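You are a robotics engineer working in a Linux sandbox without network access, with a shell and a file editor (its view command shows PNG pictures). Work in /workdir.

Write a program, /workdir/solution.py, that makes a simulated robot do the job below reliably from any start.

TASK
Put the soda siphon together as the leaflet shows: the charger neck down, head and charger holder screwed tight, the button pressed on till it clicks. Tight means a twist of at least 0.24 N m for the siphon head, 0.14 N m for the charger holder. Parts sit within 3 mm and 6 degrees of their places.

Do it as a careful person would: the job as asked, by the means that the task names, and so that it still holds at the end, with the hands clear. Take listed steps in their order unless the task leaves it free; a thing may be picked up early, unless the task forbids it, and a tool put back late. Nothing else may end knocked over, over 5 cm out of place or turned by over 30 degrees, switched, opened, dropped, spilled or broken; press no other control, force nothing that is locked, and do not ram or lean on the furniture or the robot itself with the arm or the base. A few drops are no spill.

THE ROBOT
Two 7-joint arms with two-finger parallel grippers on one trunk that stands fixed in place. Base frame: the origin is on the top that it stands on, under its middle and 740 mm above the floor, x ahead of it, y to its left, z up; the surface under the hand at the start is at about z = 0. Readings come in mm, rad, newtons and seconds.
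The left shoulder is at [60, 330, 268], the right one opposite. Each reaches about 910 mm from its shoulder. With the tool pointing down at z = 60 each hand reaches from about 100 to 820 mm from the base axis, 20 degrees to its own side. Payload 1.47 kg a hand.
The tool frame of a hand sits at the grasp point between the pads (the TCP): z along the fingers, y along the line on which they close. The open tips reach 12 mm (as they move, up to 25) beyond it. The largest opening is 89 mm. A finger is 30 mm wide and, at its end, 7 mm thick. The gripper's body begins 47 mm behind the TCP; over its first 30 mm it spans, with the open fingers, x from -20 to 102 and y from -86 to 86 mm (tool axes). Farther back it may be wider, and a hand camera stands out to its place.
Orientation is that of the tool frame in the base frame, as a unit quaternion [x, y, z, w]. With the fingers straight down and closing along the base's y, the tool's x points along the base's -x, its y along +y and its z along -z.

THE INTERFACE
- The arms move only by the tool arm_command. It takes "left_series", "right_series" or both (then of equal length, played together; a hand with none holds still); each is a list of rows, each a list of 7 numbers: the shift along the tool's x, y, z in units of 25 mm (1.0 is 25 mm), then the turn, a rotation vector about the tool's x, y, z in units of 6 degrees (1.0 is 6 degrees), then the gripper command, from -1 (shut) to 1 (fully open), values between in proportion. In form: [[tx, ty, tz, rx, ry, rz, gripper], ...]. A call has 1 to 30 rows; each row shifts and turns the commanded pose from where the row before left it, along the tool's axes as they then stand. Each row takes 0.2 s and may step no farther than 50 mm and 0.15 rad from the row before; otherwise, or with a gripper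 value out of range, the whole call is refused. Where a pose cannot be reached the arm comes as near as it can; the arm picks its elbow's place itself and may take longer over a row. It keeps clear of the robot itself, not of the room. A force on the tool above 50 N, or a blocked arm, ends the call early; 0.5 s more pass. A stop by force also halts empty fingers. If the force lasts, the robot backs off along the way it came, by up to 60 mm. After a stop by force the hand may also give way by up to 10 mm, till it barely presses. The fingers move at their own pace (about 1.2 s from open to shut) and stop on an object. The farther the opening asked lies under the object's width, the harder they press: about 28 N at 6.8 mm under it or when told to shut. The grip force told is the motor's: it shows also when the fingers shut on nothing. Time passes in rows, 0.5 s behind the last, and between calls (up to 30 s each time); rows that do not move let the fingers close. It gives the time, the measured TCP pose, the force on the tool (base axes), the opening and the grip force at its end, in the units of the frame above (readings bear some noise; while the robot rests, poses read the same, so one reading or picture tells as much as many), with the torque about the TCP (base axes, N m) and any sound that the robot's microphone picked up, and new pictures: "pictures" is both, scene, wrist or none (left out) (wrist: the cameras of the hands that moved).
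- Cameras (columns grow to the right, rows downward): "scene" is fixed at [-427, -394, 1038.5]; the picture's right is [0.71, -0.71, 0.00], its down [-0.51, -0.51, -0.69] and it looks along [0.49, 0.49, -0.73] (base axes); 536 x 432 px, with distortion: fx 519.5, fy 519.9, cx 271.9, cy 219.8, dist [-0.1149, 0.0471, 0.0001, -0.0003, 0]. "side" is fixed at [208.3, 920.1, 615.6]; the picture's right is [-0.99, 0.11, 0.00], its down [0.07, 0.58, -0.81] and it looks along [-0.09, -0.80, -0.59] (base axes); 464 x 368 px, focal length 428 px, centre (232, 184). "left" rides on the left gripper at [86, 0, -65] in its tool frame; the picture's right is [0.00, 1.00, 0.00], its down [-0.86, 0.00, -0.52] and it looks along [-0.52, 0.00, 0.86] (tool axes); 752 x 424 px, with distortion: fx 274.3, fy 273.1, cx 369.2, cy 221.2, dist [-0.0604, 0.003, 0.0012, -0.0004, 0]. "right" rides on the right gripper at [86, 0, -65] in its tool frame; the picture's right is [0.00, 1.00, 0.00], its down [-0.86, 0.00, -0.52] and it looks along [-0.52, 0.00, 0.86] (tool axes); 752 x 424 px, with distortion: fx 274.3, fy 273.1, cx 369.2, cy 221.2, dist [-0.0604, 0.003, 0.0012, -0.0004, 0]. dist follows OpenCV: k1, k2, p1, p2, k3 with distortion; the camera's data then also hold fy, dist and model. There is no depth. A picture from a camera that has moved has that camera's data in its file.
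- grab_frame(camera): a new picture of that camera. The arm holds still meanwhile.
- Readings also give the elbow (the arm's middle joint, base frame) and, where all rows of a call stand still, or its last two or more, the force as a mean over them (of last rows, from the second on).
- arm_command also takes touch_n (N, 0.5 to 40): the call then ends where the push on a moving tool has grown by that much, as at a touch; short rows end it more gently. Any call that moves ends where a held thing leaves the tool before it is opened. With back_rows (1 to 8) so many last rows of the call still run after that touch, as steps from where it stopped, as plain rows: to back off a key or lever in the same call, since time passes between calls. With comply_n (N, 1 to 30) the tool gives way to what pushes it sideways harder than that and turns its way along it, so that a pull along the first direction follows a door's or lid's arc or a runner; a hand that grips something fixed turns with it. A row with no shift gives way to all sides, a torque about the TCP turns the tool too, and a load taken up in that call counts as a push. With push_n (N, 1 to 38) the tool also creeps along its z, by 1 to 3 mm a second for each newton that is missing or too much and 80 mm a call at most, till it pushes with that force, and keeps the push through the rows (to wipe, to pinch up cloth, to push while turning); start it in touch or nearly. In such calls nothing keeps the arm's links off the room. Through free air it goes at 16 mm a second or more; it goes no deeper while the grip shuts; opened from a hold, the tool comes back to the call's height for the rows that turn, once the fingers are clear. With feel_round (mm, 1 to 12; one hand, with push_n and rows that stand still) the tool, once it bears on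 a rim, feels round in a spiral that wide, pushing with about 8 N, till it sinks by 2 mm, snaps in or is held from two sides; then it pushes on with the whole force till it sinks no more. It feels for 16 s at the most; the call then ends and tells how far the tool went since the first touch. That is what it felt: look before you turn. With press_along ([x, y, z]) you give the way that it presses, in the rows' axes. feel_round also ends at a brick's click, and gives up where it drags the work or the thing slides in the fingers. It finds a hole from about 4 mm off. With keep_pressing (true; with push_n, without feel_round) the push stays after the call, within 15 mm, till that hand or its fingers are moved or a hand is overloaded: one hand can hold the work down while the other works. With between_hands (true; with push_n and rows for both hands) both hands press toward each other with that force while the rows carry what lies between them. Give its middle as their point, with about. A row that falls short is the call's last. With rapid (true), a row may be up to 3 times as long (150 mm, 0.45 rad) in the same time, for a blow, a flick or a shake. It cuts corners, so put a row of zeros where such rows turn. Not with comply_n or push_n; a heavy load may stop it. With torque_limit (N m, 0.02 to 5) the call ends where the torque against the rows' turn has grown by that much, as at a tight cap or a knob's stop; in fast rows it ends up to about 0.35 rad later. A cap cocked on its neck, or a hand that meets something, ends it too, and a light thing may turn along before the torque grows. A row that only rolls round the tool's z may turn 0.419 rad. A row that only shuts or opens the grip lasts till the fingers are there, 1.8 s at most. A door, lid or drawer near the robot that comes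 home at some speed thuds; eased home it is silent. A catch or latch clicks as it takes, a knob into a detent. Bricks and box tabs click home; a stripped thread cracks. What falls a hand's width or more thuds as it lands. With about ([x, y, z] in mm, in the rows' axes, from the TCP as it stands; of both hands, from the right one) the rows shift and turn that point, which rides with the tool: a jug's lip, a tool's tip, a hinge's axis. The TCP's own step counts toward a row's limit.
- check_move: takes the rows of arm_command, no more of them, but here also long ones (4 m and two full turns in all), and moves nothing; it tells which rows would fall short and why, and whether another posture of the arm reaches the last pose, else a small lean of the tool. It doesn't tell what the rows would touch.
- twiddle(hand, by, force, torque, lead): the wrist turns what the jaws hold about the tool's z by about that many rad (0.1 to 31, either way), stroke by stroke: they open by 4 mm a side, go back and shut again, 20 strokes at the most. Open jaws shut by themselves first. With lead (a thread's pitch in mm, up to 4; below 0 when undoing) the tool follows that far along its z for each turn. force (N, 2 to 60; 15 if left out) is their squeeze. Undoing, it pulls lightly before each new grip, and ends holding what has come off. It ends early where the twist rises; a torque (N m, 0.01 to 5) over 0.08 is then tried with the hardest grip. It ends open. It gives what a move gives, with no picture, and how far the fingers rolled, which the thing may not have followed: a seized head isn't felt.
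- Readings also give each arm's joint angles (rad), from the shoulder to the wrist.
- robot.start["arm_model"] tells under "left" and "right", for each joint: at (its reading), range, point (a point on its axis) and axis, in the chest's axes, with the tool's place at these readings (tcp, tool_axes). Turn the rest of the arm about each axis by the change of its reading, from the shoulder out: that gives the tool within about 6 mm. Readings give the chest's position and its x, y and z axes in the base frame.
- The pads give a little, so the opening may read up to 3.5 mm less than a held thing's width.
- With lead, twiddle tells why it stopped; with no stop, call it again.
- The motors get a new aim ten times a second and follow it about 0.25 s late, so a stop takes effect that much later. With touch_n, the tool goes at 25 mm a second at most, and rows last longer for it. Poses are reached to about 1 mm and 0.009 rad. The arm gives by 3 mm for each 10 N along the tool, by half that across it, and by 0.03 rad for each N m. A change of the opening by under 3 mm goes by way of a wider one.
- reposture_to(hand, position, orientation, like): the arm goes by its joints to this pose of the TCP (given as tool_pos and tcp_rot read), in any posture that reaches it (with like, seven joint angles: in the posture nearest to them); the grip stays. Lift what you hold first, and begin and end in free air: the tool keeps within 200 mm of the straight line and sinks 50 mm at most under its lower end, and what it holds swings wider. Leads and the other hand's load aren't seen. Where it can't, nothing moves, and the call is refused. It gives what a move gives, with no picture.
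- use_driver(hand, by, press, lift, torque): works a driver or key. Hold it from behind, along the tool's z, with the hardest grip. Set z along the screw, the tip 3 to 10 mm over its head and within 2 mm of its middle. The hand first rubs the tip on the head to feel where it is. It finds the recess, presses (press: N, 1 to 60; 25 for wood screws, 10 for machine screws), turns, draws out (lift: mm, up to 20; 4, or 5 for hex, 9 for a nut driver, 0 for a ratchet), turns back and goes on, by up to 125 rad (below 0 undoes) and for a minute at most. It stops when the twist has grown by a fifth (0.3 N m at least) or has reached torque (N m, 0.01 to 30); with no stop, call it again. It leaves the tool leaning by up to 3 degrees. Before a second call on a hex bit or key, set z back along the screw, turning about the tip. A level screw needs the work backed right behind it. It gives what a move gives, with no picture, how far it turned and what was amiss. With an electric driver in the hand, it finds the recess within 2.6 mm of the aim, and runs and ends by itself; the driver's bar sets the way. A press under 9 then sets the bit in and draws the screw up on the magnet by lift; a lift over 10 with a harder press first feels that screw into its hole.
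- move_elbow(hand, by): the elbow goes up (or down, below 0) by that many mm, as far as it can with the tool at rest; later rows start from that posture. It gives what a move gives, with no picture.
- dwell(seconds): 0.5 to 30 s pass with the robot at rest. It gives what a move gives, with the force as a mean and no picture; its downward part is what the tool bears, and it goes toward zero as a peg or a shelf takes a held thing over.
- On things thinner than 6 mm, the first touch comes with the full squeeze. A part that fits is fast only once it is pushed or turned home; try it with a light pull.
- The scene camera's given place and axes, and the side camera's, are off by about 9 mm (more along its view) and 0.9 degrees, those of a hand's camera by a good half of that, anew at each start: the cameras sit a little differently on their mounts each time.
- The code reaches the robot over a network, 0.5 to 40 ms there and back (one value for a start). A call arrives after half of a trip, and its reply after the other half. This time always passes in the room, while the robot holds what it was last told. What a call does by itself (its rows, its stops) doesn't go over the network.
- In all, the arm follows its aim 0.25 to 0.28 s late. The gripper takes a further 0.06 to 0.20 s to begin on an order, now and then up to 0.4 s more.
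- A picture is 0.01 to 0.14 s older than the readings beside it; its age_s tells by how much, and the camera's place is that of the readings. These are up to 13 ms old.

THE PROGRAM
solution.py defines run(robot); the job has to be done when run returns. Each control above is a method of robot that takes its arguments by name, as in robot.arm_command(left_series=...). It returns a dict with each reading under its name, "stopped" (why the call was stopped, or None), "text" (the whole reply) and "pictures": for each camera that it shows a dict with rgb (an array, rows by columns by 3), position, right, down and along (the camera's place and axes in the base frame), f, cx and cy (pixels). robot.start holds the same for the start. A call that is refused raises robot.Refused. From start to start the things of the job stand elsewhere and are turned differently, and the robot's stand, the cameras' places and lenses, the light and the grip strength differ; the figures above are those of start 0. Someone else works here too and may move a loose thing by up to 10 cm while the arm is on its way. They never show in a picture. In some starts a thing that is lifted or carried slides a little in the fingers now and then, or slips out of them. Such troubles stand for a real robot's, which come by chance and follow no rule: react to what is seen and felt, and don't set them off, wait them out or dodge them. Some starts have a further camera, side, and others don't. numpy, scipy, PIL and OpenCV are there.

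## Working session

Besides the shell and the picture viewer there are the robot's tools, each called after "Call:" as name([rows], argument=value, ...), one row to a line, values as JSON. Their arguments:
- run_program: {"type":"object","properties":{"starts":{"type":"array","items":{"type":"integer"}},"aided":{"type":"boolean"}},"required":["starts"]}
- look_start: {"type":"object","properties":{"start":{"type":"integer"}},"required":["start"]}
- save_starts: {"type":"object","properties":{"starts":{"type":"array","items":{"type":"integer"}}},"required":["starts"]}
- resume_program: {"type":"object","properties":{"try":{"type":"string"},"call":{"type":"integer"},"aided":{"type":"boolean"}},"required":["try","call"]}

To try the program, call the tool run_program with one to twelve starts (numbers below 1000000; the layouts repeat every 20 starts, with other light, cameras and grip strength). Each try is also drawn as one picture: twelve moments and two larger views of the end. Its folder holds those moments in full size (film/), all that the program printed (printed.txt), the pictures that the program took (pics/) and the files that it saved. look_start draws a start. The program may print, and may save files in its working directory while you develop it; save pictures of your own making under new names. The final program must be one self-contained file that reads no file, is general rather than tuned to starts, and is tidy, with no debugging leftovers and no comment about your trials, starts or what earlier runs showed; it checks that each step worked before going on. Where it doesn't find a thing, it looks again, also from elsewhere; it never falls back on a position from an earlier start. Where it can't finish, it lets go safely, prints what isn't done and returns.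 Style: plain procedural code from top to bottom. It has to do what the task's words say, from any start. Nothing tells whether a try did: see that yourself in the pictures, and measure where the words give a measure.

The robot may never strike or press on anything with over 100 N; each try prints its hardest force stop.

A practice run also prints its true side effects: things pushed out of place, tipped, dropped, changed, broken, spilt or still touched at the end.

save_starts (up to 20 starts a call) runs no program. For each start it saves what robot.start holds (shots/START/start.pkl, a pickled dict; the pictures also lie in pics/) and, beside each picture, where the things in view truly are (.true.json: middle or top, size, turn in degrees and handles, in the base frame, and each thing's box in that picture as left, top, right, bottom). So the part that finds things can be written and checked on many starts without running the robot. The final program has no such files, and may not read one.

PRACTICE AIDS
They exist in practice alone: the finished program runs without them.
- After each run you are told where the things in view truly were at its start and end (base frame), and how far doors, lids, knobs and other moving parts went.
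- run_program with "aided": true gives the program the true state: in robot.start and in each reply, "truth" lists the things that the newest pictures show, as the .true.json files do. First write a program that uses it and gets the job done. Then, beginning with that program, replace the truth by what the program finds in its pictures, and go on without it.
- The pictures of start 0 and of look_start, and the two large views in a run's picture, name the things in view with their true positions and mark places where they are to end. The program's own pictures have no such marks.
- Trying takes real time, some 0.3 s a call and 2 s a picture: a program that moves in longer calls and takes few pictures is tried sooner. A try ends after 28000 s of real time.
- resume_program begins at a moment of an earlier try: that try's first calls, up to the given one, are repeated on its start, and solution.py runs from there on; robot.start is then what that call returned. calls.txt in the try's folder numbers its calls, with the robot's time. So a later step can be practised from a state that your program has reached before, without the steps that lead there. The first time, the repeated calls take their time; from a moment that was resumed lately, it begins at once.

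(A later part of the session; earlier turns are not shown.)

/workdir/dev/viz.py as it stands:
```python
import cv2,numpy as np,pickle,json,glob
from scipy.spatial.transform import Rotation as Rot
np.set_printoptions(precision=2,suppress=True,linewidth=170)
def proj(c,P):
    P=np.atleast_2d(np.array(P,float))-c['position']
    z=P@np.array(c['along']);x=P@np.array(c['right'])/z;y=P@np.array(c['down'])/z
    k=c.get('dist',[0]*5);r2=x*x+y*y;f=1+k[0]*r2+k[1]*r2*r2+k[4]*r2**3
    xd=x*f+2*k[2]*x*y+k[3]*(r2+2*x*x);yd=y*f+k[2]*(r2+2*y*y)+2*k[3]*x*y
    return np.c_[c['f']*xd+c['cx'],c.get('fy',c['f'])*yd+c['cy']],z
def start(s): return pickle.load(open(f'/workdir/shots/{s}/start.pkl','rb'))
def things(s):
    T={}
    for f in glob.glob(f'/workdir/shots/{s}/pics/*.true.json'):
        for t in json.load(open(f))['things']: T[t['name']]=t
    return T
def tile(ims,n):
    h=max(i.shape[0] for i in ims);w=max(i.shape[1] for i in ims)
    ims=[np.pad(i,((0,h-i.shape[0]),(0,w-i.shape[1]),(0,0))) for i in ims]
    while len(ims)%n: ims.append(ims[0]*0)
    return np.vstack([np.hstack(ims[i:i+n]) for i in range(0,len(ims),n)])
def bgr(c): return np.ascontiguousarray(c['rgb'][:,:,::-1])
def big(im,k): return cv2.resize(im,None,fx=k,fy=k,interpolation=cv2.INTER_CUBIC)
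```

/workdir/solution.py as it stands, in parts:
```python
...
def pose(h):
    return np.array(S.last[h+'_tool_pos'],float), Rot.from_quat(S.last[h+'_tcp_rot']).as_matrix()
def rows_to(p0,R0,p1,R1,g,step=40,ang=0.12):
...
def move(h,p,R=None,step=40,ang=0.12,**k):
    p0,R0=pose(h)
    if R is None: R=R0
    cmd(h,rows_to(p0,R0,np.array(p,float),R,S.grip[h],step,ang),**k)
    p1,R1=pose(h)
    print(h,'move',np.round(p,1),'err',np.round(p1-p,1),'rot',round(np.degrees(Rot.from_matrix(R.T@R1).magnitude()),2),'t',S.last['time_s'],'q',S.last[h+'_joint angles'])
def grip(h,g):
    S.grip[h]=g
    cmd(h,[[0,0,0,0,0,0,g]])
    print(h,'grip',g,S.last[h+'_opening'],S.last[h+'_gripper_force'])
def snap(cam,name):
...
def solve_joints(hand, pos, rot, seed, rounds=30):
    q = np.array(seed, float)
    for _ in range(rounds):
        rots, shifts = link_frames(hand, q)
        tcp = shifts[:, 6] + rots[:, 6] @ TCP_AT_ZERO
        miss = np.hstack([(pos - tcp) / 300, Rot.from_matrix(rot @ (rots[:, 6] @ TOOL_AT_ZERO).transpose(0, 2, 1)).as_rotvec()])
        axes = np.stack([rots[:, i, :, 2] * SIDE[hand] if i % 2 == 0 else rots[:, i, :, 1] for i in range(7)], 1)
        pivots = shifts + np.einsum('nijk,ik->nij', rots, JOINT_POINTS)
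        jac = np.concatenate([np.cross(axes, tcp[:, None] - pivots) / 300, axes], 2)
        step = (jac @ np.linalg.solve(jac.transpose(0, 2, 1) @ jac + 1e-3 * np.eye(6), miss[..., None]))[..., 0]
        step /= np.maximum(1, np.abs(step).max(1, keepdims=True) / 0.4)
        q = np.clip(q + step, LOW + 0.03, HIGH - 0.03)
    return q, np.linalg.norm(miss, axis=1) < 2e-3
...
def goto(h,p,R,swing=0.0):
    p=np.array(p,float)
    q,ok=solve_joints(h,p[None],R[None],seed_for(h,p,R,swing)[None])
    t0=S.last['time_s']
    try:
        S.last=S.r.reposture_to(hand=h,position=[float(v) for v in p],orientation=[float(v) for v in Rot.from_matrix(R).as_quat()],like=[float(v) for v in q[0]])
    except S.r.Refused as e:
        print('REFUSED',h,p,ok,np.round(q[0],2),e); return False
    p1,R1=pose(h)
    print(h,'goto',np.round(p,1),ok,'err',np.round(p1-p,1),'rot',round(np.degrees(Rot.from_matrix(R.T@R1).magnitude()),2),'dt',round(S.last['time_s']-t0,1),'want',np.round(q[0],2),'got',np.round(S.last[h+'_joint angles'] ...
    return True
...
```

View /workdir/v/a.png

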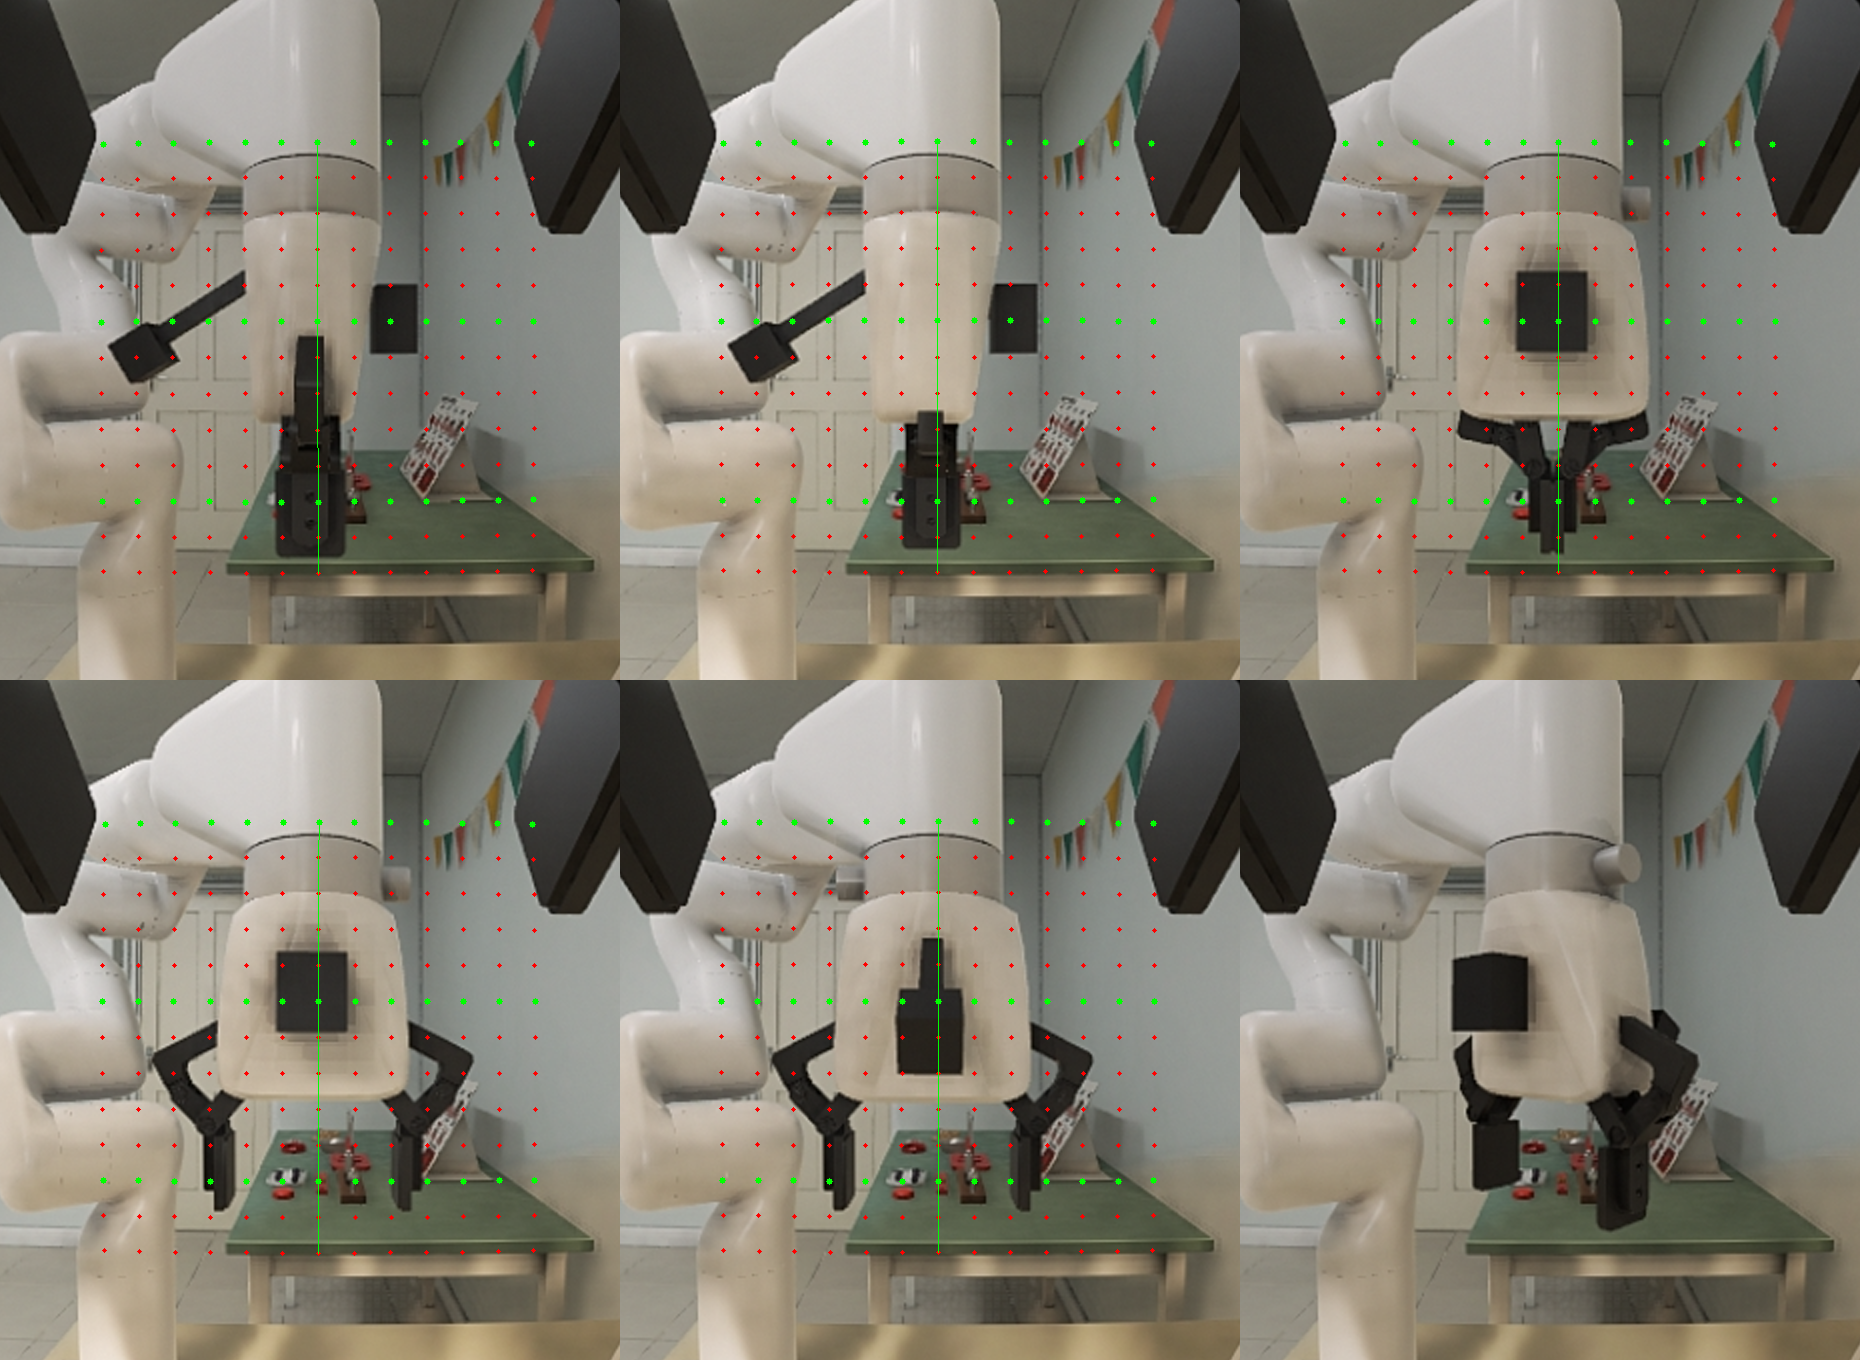

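```bash
cd /workdir
cat > dev/p1_arm.py <<'E'
"""Assemble the soda siphon: level tube, riser tube, gasket, head, button, charger, charger holder.

Units are mm, rad and newtons, in the base frame unless a name says otherwise.
"""
import math

import cv2
import numpy as np
from scipy import ndimage
from scipy.optimize import least_squares
from scipy.spatial.transform import Rotation

HANDS = ('left', 'right')
UP = np.array([0.0, 0.0, 1.0])

state = {}   # the robot, its newest readings, what each hand holds, the hand cameras' mounts
world = {}   # name of a thing -> its pose, as last seen or set down


class Trouble(Exception):
    """A step did not work."""


# ---------------------------------------------------------------- small geometry

def unit(v):
    return v / np.linalg.norm(v, axis=-1, keepdims=True)


def turn_by(vector):
    return Rotation.from_rotvec(vector).as_matrix()


def turn_of(rot):
    return Rotation.from_matrix(rot).as_rotvec()


def heading(angle):
    return np.array([math.cos(angle), math.sin(angle), 0.0])


def tool_down(yaw, lean=0.0):
    """The tool pointing down, its camera looking toward yaw, its fingers leaning toward yaw."""
    return turn_by(UP * yaw) @ turn_by([0.0, -lean, 0.0]) @ np.diag([-1.0, 1.0, -1.0])


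def standing(x, y, z=0.0, yaw=0.0):
    """The pose of an upright thing: the middle of its foot, and its axes."""
    return np.array([x, y, z], float), turn_by(UP * yaw)


def compose(outer, inner):
    return outer[0] + outer[1] @ inner[0], outer[1] @ inner[1]


def invert(pose):
    return -pose[1].T @ pose[0], pose[1].T


def shifted(pose, by):
    return pose[0] + np.asarray(by, float), pose[1]


# ---------------------------------------------------------------- kinematics

JOINT_POINTS = np.array([[0, 0, 0], [0, 0, 0], [0, 0, 293], [52.5, 0, 293],
                         [-25, 0, 635.5], [-25, 0, 635.5], [-101, 0, 732.5]])
TCP_AT_ZERO = np.array([-101, 0, 882.3])
TOOL_AT_ZERO = np.diag([-1.0, -1.0, 1.0])
JOINT_LOW = np.array([-3.054, -2.024, -3.054, -0.052, -3.054, -1.658, -3.054])
JOINT_HIGH = np.array([3.054, 2.059, 3.054, 3.159, 3.054, 3.106, 3.054])
MIRROR = {'left': -1.0, 'right': 1.0}
WIDEST = 88.7


def shoulder(hand):
    return np.array([60.0, -330.0 * MIRROR[hand], 268.0])


def link_frames(hand, joints):
    """Turn and shift of each link from its place at zero angles, for many postures at once."""
    count = len(joints)
    rot, shift = np.tile(np.eye(3), (count, 1, 1)), np.tile(shoulder(hand), (count, 1))
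    rots, shifts = [], []
    for i in range(7):
        angle = joints[:, i] * (MIRROR[hand] if i % 2 == 0 else 1.0)
        a, b = (0, 1) if i % 2 == 0 else (2, 0)
        turn = np.tile(np.eye(3), (count, 1, 1))
        turn[:, a, a] = turn[:, b, b] = np.cos(angle)
        turn[:, b, a], turn[:, a, b] = np.sin(angle), -np.sin(angle)
        pivot = shift + rot @ JOINT_POINTS[i]
        rot = rot @ turn
        shift = pivot - rot @ JOINT_POINTS[i]
        rots.append(rot)
        shifts.append(shift)
    return np.stack(rots, 1), np.stack(shifts, 1)


def tool_poses(hand, joints):
    rots, shifts = link_frames(hand, joints)
    return shifts[:, 6] + rots[:, 6] @ TCP_AT_ZERO, rots[:, 6] @ TOOL_AT_ZERO


def solve_joints(hand, places, rots, seeds, rounds=22):
    """Postures near the seeds that reach the poses, and which of them do."""
    joints = np.array(seeds, float)
    for _ in range(rounds):
        link_rots, shifts = link_frames(hand, joints)
        tcp = shifts[:, 6] + link_rots[:, 6] @ TCP_AT_ZERO
        left_over = rots @ (link_rots[:, 6] @ TOOL_AT_ZERO).transpose(0, 2, 1)
        miss = np.hstack([(places - tcp) / 300, turn_of(left_over)])
        axes = np.stack([link_rots[:, i, :, 1] if i % 2 else link_rots[:, i, :, 2] * MIRROR[hand]
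                         for i in range(7)], 1)
        pivots = shifts + np.einsum('nijk,ik->nij', link_rots, JOINT_POINTS)
        slope = np.concatenate([np.cross(axes, tcp[:, None] - pivots) / 300, axes], 2)
        normal = slope.transpose(0, 2, 1) @ slope + 1e-3 * np.eye(6)
        step = (slope @ np.linalg.solve(normal, miss[..., None]))[..., 0]
        step /= np.maximum(1, np.abs(step).max(1, keepdims=True) / 0.4)
        joints = np.clip(joints + step, JOINT_LOW + 0.04, JOINT_HIGH - 0.04)
    return joints, np.linalg.norm(miss, axis=1) < 3e-3


def seed_joints(hand, places, rots, swing):
    """Elbow-up postures that face the poses, the elbow swung aside by an angle."""
    wrists = places - 220 * rots[:, :, 2] - shoulder(hand)
    joints = np.tile([0.0, -0.3, 0.0, 2.1, 0.0, 1.3, 0.0], (len(places), 1))
    joints[:, 0] = MIRROR[hand] * np.arctan2(wrists[:, 1], wrists[:, 0]) + swing
    joints[:, 2] = -swing
    rest = tool_poses(hand, joints)[1].transpose(0, 2, 1) @ rots
    joints[:, 6] = MIRROR[hand] * np.arctan2(rest[:, 1, 0] - rest[:, 0, 1], rest[:, 0, 0] + rest[:, 1, 1])
    return np.clip(joints, JOINT_LOW + 0.04, JOINT_HIGH - 0.04)


# ---------------------------------------------------------------- the robot's and the things' bulk

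# link, x, y, z, radius: the right arm at zero angles; the left one is its mirror image
ARM_BALLS = np.array([
    [0, 0, 0, -60, 50], [0, 0, 0, 0, 54], [0, 0, 40, 0, 52],
    [1, 0, 85, 0, 52], [1, 0, 85, 60, 52], [1, 0, 70, 115, 50], [1, 0, 15, 130, 50],
    [2, 0, 0, 190, 50], [2, 25, 0, 245, 50], [2, 52, 0, 293, 52],
    [3, 52, -50, 293, 50], [3, 52, -95, 293, 48], [3, 10, -100, 350, 45], [3, -25, -90, 405, 48],
    [3, -25, -20, 415, 50], [3, -25, 0, 465, 48],
    [4, -25, 0, 510, 46], [4, -25, -50, 555, 36], [4, -25, -80, 600, 38], [4, -25, -65, 636, 44],
    [5, -25, -5, 636, 48], [5, -65, 0, 630, 48], [5, -101, 0, 615, 46], [5, -98, 0, 670, 46]])

# foot, axis, height, radius: the mast between the arms, and the arms' bases
FIXED_CYLINDERS = [
    ([0, 0, 0], UP, 85, 50), ([-85, 0, 82], UP, 38, 38), ([-25, 0, 82], UP, 32, 40), ([42, 0, 82], UP, 32, 44),
    ([0, 0, 105], unit(np.array([-160.0, 0, 595])), 620, 24), ([-160, 0, 700], UP, 200, 26),
    ([-110, 0, 800], UP, 180, 95)]
for side in (330, -330):
    FIXED_CYLINDERS += [([60, side, 0], UP, 215, 49), ([60, side, 0], UP, 14, 66), ([-8, side, 0], UP, 65, 30)]

# foot, height, radius of the upright cylinders that enclose each part
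BULK = {
    'bottle': [((0, 0, 0), 122, 30), ((0, 0, 122), 18, 19)],
    'level tube': [((0, 0, 0), 41, 16)],
    'riser tube': [((0, 0, 0), 120, 6), ((0, 0, 120), 16, 13)],
    'gasket': [((0, 0, 0), 8, 15.5)],
    'head': [((0, 0, 0), 48, 25.5), ((0, 0, 48), 22, 14), ((40, 0, 22), 34, 14), ((60, 0, 18), 24, 9), ((74, 0, 14), 24, 8)],
    'button': [((0, 0, 0), 15, 9.5)],
    'charger': [((0, 0, 0), 64, 9)],
    'holder': [((0, 0, 0), 72, 18)],
    'rack': [((0, 0, 0), 75, 10)],
}
RACK_SIZE = (220.0, 70.0, 40.0)
LEAFLET_SIZE = (420.0, 193.0, 265.0)


def tip_reach(width):
    """How far the finger tips reach beyond the TCP at an opening; they swing on an arc."""
    return math.sqrt(55.0 ** 2 - (35.5 - (WIDEST - width) / 2) ** 2) - 30.0


def hand_balls(width):
    """x, y, z, radius in the tool frame, from the wrist to the finger tips."""
    half, tip = width / 2, tip_reach(width)
    balls = [[0, 0, -175, 43], [0, 0, -140, 43], [0, 46, -165, 14], [0, -46, -165, 14], [-40, 0, -100, 29],
             [96, 0, -80, 25], [62, 0, -108, 12], [0, 0, -70, 24]]
    for s in (-1, 1):
        balls += [[0, s * 18, -108, 35], [0, s * 29, -70, 25], [0, s * (43 + 0.37 * width), -40 - 0.31 * width, 13],
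                  [0, s * (32 + 0.42 * width), -31 - 0.25 * width, 14], [0, s * (half + 12), tip - 46, 15]]
        balls += [[x, s * (half + 6.5), tip - back, 6.5] for x in (-8.5, 0, 8.5) for back in (32, 23, 14)]
        balls += [[x, s * (half + 3.5), tip - 3.5, 3.5] for x in (-11.5, -4, 4, 11.5)]
    return np.array(balls, float)


def load_balls(name, grip):
    """Balls round a held part; grip is its pose in the tool frame."""
    balls = []
    for foot, height, radius in BULK[name]:
        inset = min(height / 2, 0.7 * radius)
        for z in np.linspace(inset, height - inset, 1 + int(height / max(radius, 8))):
            balls.append([*(grip[0] + grip[1] @ (np.array(foot) + UP * z)), radius])
    return np.array(balls)


def robot_balls(hand, joints, in_tool):
    rots, shifts = link_frames(hand, joints)
    links = ARM_BALLS[:, 0].astype(int)
    arm = np.einsum('nkij,kj->nki', rots[:, links], ARM_BALLS[:, 1:4] * [1, MIRROR[hand], 1]) + shifts[:, links]
    on_last_link = in_tool[:, :3] @ TOOL_AT_ZERO.T + TCP_AT_ZERO
    tool = on_last_link @ rots[:, 6].transpose(0, 2, 1) + shifts[:, 6, None]
    return np.concatenate([arm, tool], 1), np.concatenate([ARM_BALLS[:, 4], in_tool[:, 3]])


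def cylinder_distance(points, foot, axis, height, radius):
    offset = points - np.asarray(foot, float)
    along = offset @ axis
    out = np.sqrt(np.maximum(np.einsum('...i,...i', offset, offset) - along ** 2, 0)) - radius
    over = np.abs(along - height / 2) - height / 2
    return np.hypot(np.maximum(out, 0), np.maximum(over, 0)) + np.minimum(np.maximum(out, over), 0)


def box_distance(local, size):
    out = np.abs(local - UP * size[2] / 2) - np.array(size) / 2
    return np.linalg.norm(np.maximum(out, 0), axis=-1) + np.minimum(out.max(-1), 0)


def thing_distance(points, name, pose):
    local = (points - pose[0]) @ pose[1]
    if name == 'leaflet':
        _, depth, height = LEAFLET_SIZE
        before_face = (local[..., 2] * depth - (local[..., 1] + depth / 2) * height) / math.hypot(depth, height)
        return np.maximum(box_distance(local, LEAFLET_SIZE), before_face) - 8
    distance = np.min([cylinder_distance(local, foot, UP, height, radius) for foot, height, radius in BULK[name]], 0)
    return np.minimum(distance, box_distance(local, RACK_SIZE) - 2) if name == 'rack' else distance


def room_distance(points, skip=()):
    """Distance of points from the things on the table and from the robot's fixed parts."""
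    distance = np.min([cylinder_distance(points, *cylinder) for cylinder in FIXED_CYLINDERS], 0)
    for name, pose in world.items():
        if name not in skip:
            distance = np.minimum(distance, thing_distance(points, name, pose))
    return distance


def ball_gaps(centres, radii, other_centres, other_radii):
    squares = (np.einsum('nki,nki->nk', centres, centres)[:, :, None] - 2 * centres @ other_centres.transpose(0, 2, 1)
               + np.einsum('nki,nki->nk', other_centres, other_centres)[:, None])
    return (np.sqrt(np.maximum(squares, 0)) - radii[:, None] - other_radii).min((1, 2))


def clearance(hand, joints, width, load=None, skip=(), table=True):
    """The least gap that each posture leaves to the room, the other arm and the arm itself.

    Without table, the fingers and the load may come down to the table top."""
    if len(joints) > 400:
        return np.concatenate([clearance(hand, joints[i:i + 400], width, load, skip, table)
                               for i in range(0, len(joints), 400)])
    in_tool = hand_balls(width) if load is None else np.vstack([hand_balls(width), load_balls(*load)])
    centres, radii = robot_balls(hand, joints, in_tool)
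    wrist, flange = 16, len(ARM_BALLS)
    gap = (room_distance(centres[:, 7:], skip) - radii[7:]).min(1)
    heights = centres[:, :, 2] - radii
    gap = np.minimum(gap, heights[:, :None if table else flange + 8].min(1))
    gap = np.minimum(gap, ball_gaps(centres[:, wrist:], radii[wrist:], centres[:, :7], radii[:7]) - 4)
    gap = np.minimum(gap, ball_gaps(centres[:, flange + 4:], radii[flange + 4:], centres[:, 7:17], radii[7:17]))
    other = other_hand(hand)
    others, other_radii = robot_balls(other, joints_of(other)[None], hand_balls(WIDEST)[:13])
    return np.minimum(gap, ball_gaps(centres, radii, others, other_radii) - 6)


# ---------------------------------------------------------------- readings and plain moves

def other_hand(hand):
    return 'right' if hand == 'left' else 'left'


def joints_of(hand):
    return np.array(state['now'][hand + '_joint angles'], float)


def tool_of(hand):
    now = state['now']
    return np.array(now[hand + '_tool_pos'], float), Rotation.from_quat(now[hand + '_tcp_rot']).as_matrix()


def opening_of(hand):
    return state['now'][hand + '_opening']


def grip_value(width):
    return float(np.clip(2 * width / WIDEST - 1, -1, 1))


def rows_to(hand, goal, stride, twist=0.12):
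    """Rows that lead the tool straight from where it stands to a pose."""
    place, rot = tool_of(hand)
    way, turn = goal[0] - place, turn_of(rot.T @ goal[1])
    count = max(1, math.ceil(np.linalg.norm(way) / stride), math.ceil(np.linalg.norm(turn) / twist))
    rows = []
    for _ in range(count):
        step = np.concatenate([rot.T @ way / count / 25, np.degrees(turn) / count / 6])
        rows.append([*map(float, step), grip_value(state['width'][hand])])
        rot = rot @ turn_by(turn / count)
    return rows


def play(hand, rows, **options):
    """Run rows; returns why they were stopped, or None."""
    for first in range(0, len(rows), 30):
        state['now'] = state['robot'].arm_command(**{hand + '_series': rows[first:first + 30]}, **options)
        log_call(hand, options)  #DEV
        if state['now']['stopped']:
            return state['now']['stopped']
    return None


def slide(hand, goal, stride=20.0, **options):
    return play(hand, rows_to(hand, goal, stride), **options)


def still_rows(hand, count):
    return [[0.0] * 6 + [grip_value(state['width'][hand])] for _ in range(count)]


def set_fingers(hand, width):
    state['width'][hand] = width
    play(hand, still_rows(hand, 1))


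def in_reach(hand, goal):
    reply = state['robot'].check_move(**{hand + '_series': rows_to(hand, goal, 20.0)[:30]})
    return 'fall short' not in reply['text']


# ---------------------------------------------------------------- planned moves

def joint_line(start, end, step=0.05):
    return np.linspace(start, end, 2 + int(np.abs(end - start).max() / step))


def raised(hand, joints):
    """A posture high over the table that faces the same way."""
    wrist = link_frames(hand, joints[None])
    wrist = wrist[1][0, 4] + wrist[0][0, 4] @ JOINT_POINTS[4] - shoulder(hand)
    return np.array([MIRROR[hand] * math.atan2(wrist[1], wrist[0]), -0.45, 0.0, 1.95, 0.0, 1.65, joints[6]])


def route_gap(hand, route, width, load):
    """How well a route keeps clear; near its ends it need be no clearer than they are."""
    line = np.vstack([joint_line(a, b) for a, b in zip(route, route[1:])])
    gaps = clearance(hand, line, width, load)
    places = tool_poses(hand, line)[0]
    needed = np.minimum(*[gaps[end] - 1.5 + 0.15 * np.linalg.norm(places - places[end], axis=1) for end in (0, -1)])
    return (gaps - np.minimum(needed, 22)).min()


def find_route(hand, goal, width, load):
    """Postures to pass on the way to a goal posture, or None."""
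    start = joints_of(hand)
    over_start, over_goal = raised(hand, start), raised(hand, goal)
    over_middle = (over_start + over_goal) / 2
    options = [[], [over_middle], [over_start], [over_goal], [over_start, over_goal]]
    spread = np.array([0.3, 0.3, 0.4, 0.3, 0.2, 0.25, 0.5])
    for _ in range(60):
        shares = state['dice'].uniform(0.2, 1.0, 2)
        out, back = start + shares[0] * (over_start - start), goal + shares[1] * (over_goal - goal)
        passes = np.array([out, over_middle, back]) + state['dice'].normal(size=(3, 7)) * spread * [[0.4], [1], [0.4]]
        options.append(list(np.clip(passes, JOINT_LOW + 0.1, JOINT_HIGH - 0.1)))
    for passes in options:
        if route_gap(hand, [start, *passes, goal], width, load) >= 0:
            return [*passes, goal]
    return None


def travel(hand, goal):
    """Go by the joints to a posture; returns whether the arm got there."""
    route = find_route(hand, goal, opening_of(hand), state['load'][hand])
    if route is None:
        log('no route', hand, goal)  #DEV
        return False
    last = joints_of(hand)
    for corner in route:
        legs = 1 + int(max(np.abs(corner - last)[:6].max() / 1.0, abs(corner[6] - last[6]) / 2.6))
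        for joints in np.linspace(last, corner, legs + 1)[1:]:
            places, rots = tool_poses(hand, joints[None])
            try:
                state['now'] = state['robot'].reposture_to(
                    hand=hand, position=places[0].tolist(),
                    orientation=Rotation.from_matrix(rots[0]).as_quat().tolist(), like=joints.tolist())
            except state['robot'].Refused as refusal:
                log('refused', hand, places[0], joints, refusal)  #DEV
                return False
            log_call(hand, 'reposture', joints)  #DEV
            if state['now']['stopped']:
                return False
        last = corner
    return True


def park(hand):
    """Put an arm up and out to its own side, away from the middle of the table."""
    goal = np.array([-1.1, -0.45, 0.0, 1.95, 0.0, 1.65, float(np.clip(joints_of(hand)[6], -2.0, 2.0))])
    return np.abs(joints_of(hand) - goal).max() < 0.25 or travel(hand, goal)


def rate_approaches(hand, stages, width, load=None, skip=(), swings=(0.0, -0.9, 0.9)):
    """Rate straight approaches. stages[i] lists the tool poses of approach i, from its start to its end.

    Returns (rating, i, postures at the stages), best first, for those that are in reach and clear."""
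    places = np.array([[pose[0] for pose in poses] for poses in stages] * len(swings))
    rots = np.array([[pose[1] for pose in poses] for poses in stages] * len(swings))
    index = np.tile(np.arange(len(stages)), len(swings))
    joints = seed_joints(hand, places[:, -1], rots[:, -1], np.repeat(swings, len(stages)))
    postures = np.zeros((len(index), places.shape[1], 7))
    gap = np.full(len(index), 30.0)
    alive = np.flatnonzero(np.linalg.norm(places[:, -1] - shoulder(hand), axis=1) < 950)
    postures[:, -1] = joints
    for k in reversed(range(places.shape[1])):
        if not len(alive):
            return []
        last_stage = k == places.shape[1] - 1
        seeds = postures[alive, k if last_stage else k + 1]
        postures[alive, k], reached = solve_joints(hand, places[alive, k], rots[alive, k], seeds, 22 if last_stage else 6)
        alive = alive[reached]
        if len(alive):
            gaps = clearance(hand, postures[alive, k], width, load, skip if k else (), table=False)
            gap[alive] = np.minimum(gap[alive], gaps)
            alive = alive[gap[alive] > 2]
    margin = np.minimum(postures - JOINT_LOW, JOINT_HIGH - postures).min((1, 2))
    stretched = np.maximum(0.7 - postures[:, :, 3].min(1), 0)
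    rating = (np.minimum(gap, 22) + 40 * np.minimum(margin, 0.35) - 30 * stretched
              - 2.5 * np.abs(postures[:, -1, 2]) - 2.5 * np.abs(postures[:, -1, 4]))
    return [(rating[i], index[i], postures[i]) for i in alive[np.argsort(-rating[alive])]]
E
cat > dev/devlog.py <<'E'


import pickle, time
np.set_printoptions(precision=2, suppress=True, linewidth=200)
def log(*a):
    print('[%.0f]' % state['now']['time_s'], *a)
def log_call(hand, what, like=None):
    now = state['now']
    state['calls'] = state.get('calls', 0) + 1
    extra = [l for l in now['text'].split('\n') if not l.startswith(('time_s', 'left_', 'right_', 'chest', 'left joints', 'right joints'))]
    if now['stopped'] or extra or state.get('verbose'):
        log('  call', hand, what, np.array(now[hand + '_tool_pos']), 'F', np.array(now[hand + '_ft_force']), 'T', np.array(now[hand + '_wrist_torque']), 'w', now[hand + '_opening'], now[hand + '_gripper_force'], now['stopped'] or '', extra or '')
    if like is not None and np.abs(like - joints_of(hand)).max() > 0.3:
        log('  POSTURE differs', like, joints_of(hand))
LONG = {'bottle': 'siphon bottle', 'level tube': 'level tube', 'riser tube': 'riser tube', 'gasket': 'gasket ring', 'head': 'siphon head', 'button': 'push button', 'charger': 'gas charger', 'holder': 'charger holder', 'rack': 'tube holder', 'leaflet': 'soda siphon leaflet'}
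def true_world(truth):
    out = {}
    for t in truth or []:
        for short, long in LONG.items():
            if t['name'] == long:
                yaw = math.radians(t['yaw']); c = np.array(t['centre'], float)
                if short == 'head': c = c - 27.5 * heading(yaw)
                out[short] = standing(c[0], c[1], t['foot_top_z'][0], yaw)
    return out
def dump(cam, name):
    r = state['robot'].grab_frame(camera=cam)
    d = {k: v for k, v in state['now'].items() if k not in ('pictures', 'text', 'truth')}
    d['pic'] = r['pictures'][cam]; d['cam'] = cam; d['truth'] = r.get('truth')
    pickle.dump(d, open(name + '.pkl', 'wb'))
    return d
def show(d, *names):
    for t in d.get('truth') or []:
        if any(n in t['name'] for n in names): log('   truth', t['name'], t['centre'], t['yaw'], t['tilt'], t['foot_top_z'])
def begin0(robot):
    state.update(robot=robot, now=robot.start, width={h: WIDEST for h in HANDS}, load={h: None for h in HANDS}, dice=np.random.default_rng(0))
E
cat > /tmp/t.py <<'E'
exec(open('dev/p1_arm.py').read()+open('dev/devlog.py').read())
import sys;sys.path.insert(0,'dev')
import viz
G={'bottle':(128,60),'level tube':(33,52),'riser tube':(122,46),'gasket':(1,50),'head':(15,72),'button':(2,40),'charger':(35,40),'holder':(35,58)}
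for s in range(20):
    st=viz.start(s)
    class R: start=st
    begin0(R); world.clear(); world.update(true_world(viz.things(s).values()))
    st['left_joint angles']=st['right_joint angles']=[-1.1,-0.45,0,1.95,0,1.65,0]
    out=[];t0=time.time()
    for n,(z,w) in G.items():
        res=None
        for lean in (0,0.2,0.4,0.6):
            best=[]
            yaws=np.arange(24)*math.pi/12 if n!='head' else [turn_of(world[n][1])[2]+a for a in(0,math.pi)]
            for h in HANDS:
                st_=[]
                for y in yaws:
                  for l in {lean,-lean}:
                    Rr=tool_down(y,l);p=world[n][0]+UP*(z+(15*math.sin(lean) if z<5 else 0))-Rr[:,2]*24
                    st_.append([(p-Rr[:,2]*k,Rr) for k in (60,30,0)])
                r=rate_approaches(h,st_,w,skip=(n,))
                if r: best.append((round(r[0][0]),h[0]))
            if best and max(best)[0]>10: res=(lean,best);break
        if res is None or res[0]>0 or max(res[1])[0]<20: out.append((n,res or best))
    print(s,round(time.time()-t0,1),out)
E
python3 /tmp/t.py
```

```text
0 1.9 [('level tube', (0.2, [(27, 'l')])), ('head', (0.4, [(24, 'l'), (24, 'r')])), ('button', (0, [(19, 'r')]))]
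1 2.1 [('level tube', (0.4, [(27, 'l'), (20, 'r')]))]
2 2.4 [('level tube', (0.4, [(25, 'l'), (22, 'r')])), ('head', (0.4, [(21, 'l')])), ('button', (0.2, [(20, 'r')])), ('holder', (0.2, [(29, 'l'), (30, 'r')]))]
3 1.7 [('head', [(9, 'r')]), ('holder', (0.2, [(27, 'r')]))]
4 2.2 [('level tube', (0.4, [(26, 'l'), (31, 'r')])), ('gasket', (0.2, [(28, 'l')])), ('charger', (0.2, [(28, 'l')]))]
5 2.0 [('head', (0.4, [(23, 'r')])), ('button', (0.2, [(23, 'l')])), ('holder', (0.4, [(19, 'l'), (25, 'r')]))]
6 1.8 [('gasket', (0.2, [(25, 'l'), (36, 'r')]))]
7 1.7 [('holder', (0.2, [(20, 'l')]))]
8 2.4 [('gasket', (0.2, [(28, 'r')])), ('head', (0.4, [(23, 'l'), (19, 'r')])), ('charger', (0.4, [(27, 'l'), (18, 'r')])), ('holder', (0.4, [(26, 'r')]))]
9 2.0 [('gasket', (0.4, [(24, 'l'), (34, 'r')]))]
10 2.7 [('gasket', (0.2, [(18, 'l')])), ('button', (0.2, [(35, 'l'), (23, 'r')])), ('charger', (0.2, [(32, 'r')])), ('holder', (0.4, [(28, 'r')]))]
11 2.1 [('head', []), ('charger', (0.2, [(24, 'l')])), ('holder', (0.4, [(15, 'l'), (21, 'r')]))]
12 2.0 [('button', (0.2, [(24, 'r')])), ('holder', (0.2, [(33, 'r')]))]
13 1.7 [('holder', (0.2, [(25, 'l'), (35, 'r')]))]
14 2.2 [('level tube', (0.2, [(6, 'l'), (35, 'r')])), ('holder', (0.2, [(24, 'r')]))]
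15 2.4 [('button', (0.2, [(17, 'l'), (29, 'r')]))]
16 2.2 [('head', (0.4, [(21, 'r')])), ('holder', (0.2, [(35, 'l'), (20, 'r')]))]
17 2.9 [('gasket', (0.2, [(36, 'l'), (25, 'r')])), ('button', (0.2, [(36, 'l'), (25, 'r')])), ('charger', (0.2, [(25, 'l'), (24, 'r')])), ('holder', (0.4, [(35, 'l'), (21, 'r')]))]
18 1.9 [('gasket', (0.4, [(28, 'l'), (21, 'r')]))]
19 1.7 [('bottle', (0.2, [(15, 'l')]))]
```

```bash
cd /workdir; cat > dev/x_collect.py <<'E'

SURVEY = [(0.8, 300, 2.7, -0.1), (0.1, 300, 2.9, 0.25), (-0.8, 330, 2.9, -0.3), (-1.5, 330, 0.0, 0.0), (-0.4, 360, 0.0, -0.3), (0.6, 360, 0.3, -0.45), (1.3, 270, 0.3, 0.0), (1.3, 240, -1.9, -0.1)]
def survey_joints(hand, bearing, reach, roll, lean):
    s = MIRROR[hand]
    place = shoulder(hand) * [1, 1, 0] + reach * heading(s * bearing) + UP * 400
    rot = tool_down(s * (bearing + math.pi - roll), lean)
    seed = np.array([[bearing, -0.45, 0, 1.95, 0, 1.65, roll]])
    j, ok = solve_joints(hand, place[None], rot[None], seed)
    return j[0], ok[0]
def look_poses(target, dist, leans):
    out = []
    for lean in leans:
        for yaw in np.arange(12) * math.pi / 6:
            rot = tool_down(yaw, lean)
            out.append([(target - dist * rot @ np.array([-0.517, 0, 0.856]) - rot @ np.array([86, 0, -65.]), rot)])
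    return out
def run(robot):
    begin0(robot)
    world.update(true_world(robot.start['truth']))
    pickle.dump(robot.start, open('start.pkl', 'wb'))
    for h in HANDS:
        p, r = tool_of(h); slide(h, (np.array([p[0], p[1], 400]), r), 40)
    for h in HANDS: log('park', park(h))
    for h in HANDS:
        for i, v in enumerate(SURVEY):
            j, ok = survey_joints(h, *v)
            log(h, v, j, ok, clearance(h, j[None], WIDEST))
            if travel(h, j):
                d = dump(h, f'sv_{h}_{i}'); world.update(true_world(d['truth']))
        park(h)
    H = {'bottle': 120, 'level tube': 25, 'riser tube': 120, 'gasket': 4, 'head': 40, 'button': 8, 'charger': 32, 'holder': 40}
    for n, z in H.items():
        for k, (dist, leans) in enumerate([(150, [0]), (140, [0.45]), (150, [0.75]), (140, [-0.4])]):
            poses = look_poses(world[n][0] + UP * z, dist, leans)
            c = sorted([(r - 20 * np.random.rand(), h, j) for h in HANDS for r, i, j in rate_approaches(h, poses, WIDEST) if r > 15 and clearance(h, j, WIDEST)[0] > 10], key=lambda t: -t[0])
            for r, h, j in c[:4]:
                park(other_hand(h))
                if travel(h, j[0]):
                    d = dump(h, f'cu_{n.split()[0]}_{k}'); world.update(true_world(d['truth'])); break
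            else: log('no view', n, k)
    for h in HANDS: park(h)
E
cat dev/p1_arm.py dev/devlog.py dev/x_collect.py > solution.py
```

```text
(no output)
```

Call:
run_program(starts=[6,7], aided=true)

```text
start 6: the program ran to its end; ended at 316 s after 193 calls; force stops 23, the hardest at 79 N; side effects: pressed on dining wallx+ with the arm or base; picture: runs/004_start6/film.png
truly, at the start (base frame, mm): siphon bottle middle [23.0, 200.0, 70.0], turned -179.0 degrees; level tube middle [416.0, 676.0, 21.0], turned 11.0 degrees; riser tube middle [479.0, 470.0, 74.0], turned -150.0 degrees; gasket ring middle [239.0, 323.0, 4.0], turned 87.0 degrees; gas charger middle [334.0, 295.0, 32.0], turned 118.0 degrees; siphon head middle [1.0, -154.0, 35.0], turned -33.0 degrees; push button middle [328.0, 496.0, 8.0], turned 144.0 degrees; charger holder middle [106.0, 110.0, 36.0], turned -170.0 degrees; soda siphon leaflet middle [419.0, 96.0, 133.0], turned -125.0 degrees; tube holder middle [479.0, 470.0, 38.0], turned -150.0 degrees
truly, at the end (base frame, mm): siphon bottle middle [23.0, 200.0, 70.0], turned -179.0 degrees; level tube middle [416.0, 676.0, 21.0], turned 11.0 degrees; riser tube middle [479.0, 470.0, 74.0], turned -150.0 degrees; gasket ring middle [239.0, 323.0, 4.0], turned 87.0 degrees; gas charger middle [334.0, 295.0, 32.0], turned 118.0 degrees; siphon head middle [1.0, -154.0, 35.0], turned -33.0 degrees; push button middle [328.0, 496.0, 8.0], turned 144.0 degrees; charger holder middle [106.0, 110.0, 36.0], turned -170.0 degrees; soda siphon leaflet middle [419.0, 96.0, 133.0], turned -125.0 degrees

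[295]   call right reposture [ 173.5 -184.9  541.3] F [0.3 0.3 0.2] T [ 0.   -0.03  0.  ] w 73.3 0.0  ['hardest press of base, trunk or arm so far: 215 N', 'stops so far: 27, the hardest at 79 N']
[295]   POSTURE differs [ 1.14 -1.16 -0.05  2.08 -0.1   1.62 -0.11] [ 0.21 -0.66  0.07  1.66 -2.71 -1.65  2.38]
[300]   call right reposture [218.8  98.6 377.8] F [-0.9 -0.3  0.2] T [ 0.   -0.02 -0.02] w 73.3 0.2  ['hardest press of base, trunk or arm so far: 215 N', 'stops so far: 27, the hardest at 79 N']
[301]   call right reposture [142.7 109.7  91.5] F [ 0.4  0.3 -0.6] T [ 0.04  0.   -0.04] w 73.3 0.0  ['hardest press of base, trunk or arm so far: 215 N', 'stops so far: 27, the hardest at 79 N']
[304]   call right reposture [248.4  -5.3 402. ] F [-0.1  0.5  0. ] T [ 0.   -0.02 -0.02] w 73.3 0.0  ['hardest press of base, trunk or arm so far: 215 N', 'stops so far: 27, the hardest at 79 N']
[306]   call right reposture [ 90.2  13.6 406.4] F [-0.3  0.1  0.6] T [ 0.    0.01 -0.02] w 73.3 0.0  ['hardest press of base, trunk or arm so far: 215 N', 'stops so far: 27, the hardest at 79 N']
[308]   call right reposture [187.8  27.5 367.3] F [0.6 0.1 0.3] T [-0.03  0.02 -0.02] w 73.3 0.0  ['hardest press of base, trunk or arm so far: 215 N', 'stops so far: 27, the hardest at 79 N']
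[310]   call right reposture [279.2  22.4 291. ] F [ 0.2  0.5 -1. ] T [0.   0.06 0.01] w 73.3 0.0  ['hardest press of base, trunk or arm so far: 215 N', 'stops so far: 27, the hardest at 79 N']
[311]   call right reposture [135.3  93.3  85. ] F [-0.8  1.  -0.4] T [ 0.01 -0.01 -0.02] w 73.3 0.1  ['hardest press of base, trunk or arm so far: 215 N', 'stops so far: 27, the hardest at 79 N']
[313]   call right reposture [190.8  76.1 251.2] F [ 0.1 -0.1 -0.4] T [0.   0.01 0.  ] w 73.3 0.0  ['hardest press of base, trunk or arm so far: 215 N', 'stops so far: 27, the hardest at 79 N']
[314]   call right reposture [281.9 -75.2 420.8] F [-0.2  0.1  0. ] T [ 0.04 -0.01 -0.02] w 73.3 0.1  ['hardest press of base, trunk or arm so far: 215 N', 'stops so far: 27, the hardest at 79 N']
[316]   call right reposture [ 386.  -229.2  354.8] F [ 0.2 -0.3 -0.2] T [ 0.01  0.   -0.02] w 73.3 0.2 stopped (right hand): the arm was blocked; the commanded pose is now the measured one ['the right forearm leant on something, up to 97 N', 'hardest press of base, trunk or arm so far: 215 N', 'stops so far: 28, the hardest at 79 N', 'stopped (right hand): the arm was blocked; the commanded pose is now the measured one']

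start 7: the program ran to its end; ended at 242 s after 166 calls; force stops 0; side effects: none; picture: runs/004_start7/film.png
truly, at the start (base frame, mm): siphon bottle middle [165.0, -130.0, 70.0], turned 137.0 degrees; level tube middle [269.0, -97.0, 21.0], turned 78.0 degrees; riser tube middle [197.0, 96.0, 74.0], turned -85.0 degrees; gasket ring middle [304.0, -600.0, 4.0], turned 104.0 degrees; gas charger middle [414.0, 10.0, 32.0], turned -60.0 degrees; siphon head middle [301.0, -260.0, 35.0], turned -114.0 degrees; push button middle [176.0, -598.0, 8.0], turned -55.0 degrees; charger holder middle [207.0, -330.0, 36.0], turned 57.0 degrees; soda siphon leaflet middle [493.0, -284.0, 133.0], turned -88.0 degrees; tube holder middle [197.0, 96.0, 38.0], turned -85.0 degrees
truly, at the end (base frame, mm): siphon bottle middle [165.0, -130.0, 70.0], turned 137.0 degrees; level tube middle [269.0, -97.0, 21.0], turned 78.0 degrees; riser tube middle [197.0, 96.0, 74.0], turned -85.0 degrees; gasket ring middle [304.0, -600.0, 4.0], turned 104.0 degrees; gas charger middle [414.0, 10.0, 32.0], turned -60.0 degrees; siphon head middle [301.0, -260.0, 35.0], turned -114.0 degrees; push button middle [176.0, -598.0, 8.0], turned -55.0 degrees; charger holder middle [207.0, -330.0, 36.0], turned 57.0 degrees
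[6] park True
[7] park True
[7] left (0.8, 300, 2.7, -0.1) [ 0.8  -0.48  0.02  1.99 -0.03  1.73  2.72] True [118.13]
[15] left (0.1, 300, 2.9, 0.25) [ 0.1  -0.77 -0.03  2.26  0.04  1.42  2.87] True [145.41]
[16] left (-0.8, 330, 2.9, -0.3) [-0.8  -0.21  0.04  1.74 -0.05  1.91  2.93] True [91.]
[18] left (-1.5, 330, 0.0, 0.0) [-1.5  -0.47  0.    1.99 -0.    1.62  0.  ] True [139.25]
[23] left (-0.4, 360, 0.0, -0.3) [-0.4  -0.62 -0.    2.2   0.    1.27 -0.  ] True [158.]
[26] left (0.6, 360, 0.3, -0.45) [ 0.59 -0.73  0.07  2.32 -0.11  1.13  0.38] True [158.]
[28] left (1.3, 270, 0.3, 0.0) [ 1.3  -0.66 -0.    2.12  0.    1.68  0.3 ] True [125.79]
[29] left (1.3, 240, -1.9, -0.1) [ 1.29 -0.73 -0.05  2.15  0.06  1.75 -1.93] True [121.58]
[38] right (0.8, 300, 2.7, -0.1) [ 0.8  -0.48  0.02  1.99 -0.03  1.73  2.72] True [118.13]
[42] right (0.1, 300, 2.9, 0.25) [ 0.1  -0.77 -0.03  2.26  0.04  1.42  2.87] True [145.41]
[44] right (-0.8, 330, 2.9, -0.3) [-0.8  -0.21  0.04  1.74 -0.05  1.91  2.93] True [91.]
[46] right (-1.5, 330, 0.0, 0.0) [-1.5  -0.47  0.    1.99 -0.    1.62  0.  ] True [139.25]
[51] right (-0.4, 360, 0.0, -0.3) [-0.4  -0.62 -0.    2.2   0.    1.27 -0.  ] True [158.]
[54] right (0.6, 360, 0.3, -0.45) [ 0.59 -0.73  0.07  2.32 -0.11  1.13  0.38] True [158.]
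[57] right (1.3, 270, 0.3, 0.0) [ 1.3  -0.66 -0.    2.12  0.    1.68  0.3 ] True [125.79]
[58] right (1.3, 240, -1.9, -0.1) [ 1.29 -0.73 -0.05  2.15  0.06  1.75 -1.93] True [121.58]
[74]   POSTURE differs [1.35 0.03 0.   2.14 0.   0.97 0.3 ] [ 0.9   0.03  0.46  2.14 -0.02  0.97  0.32]
[224] no view holder 0
```

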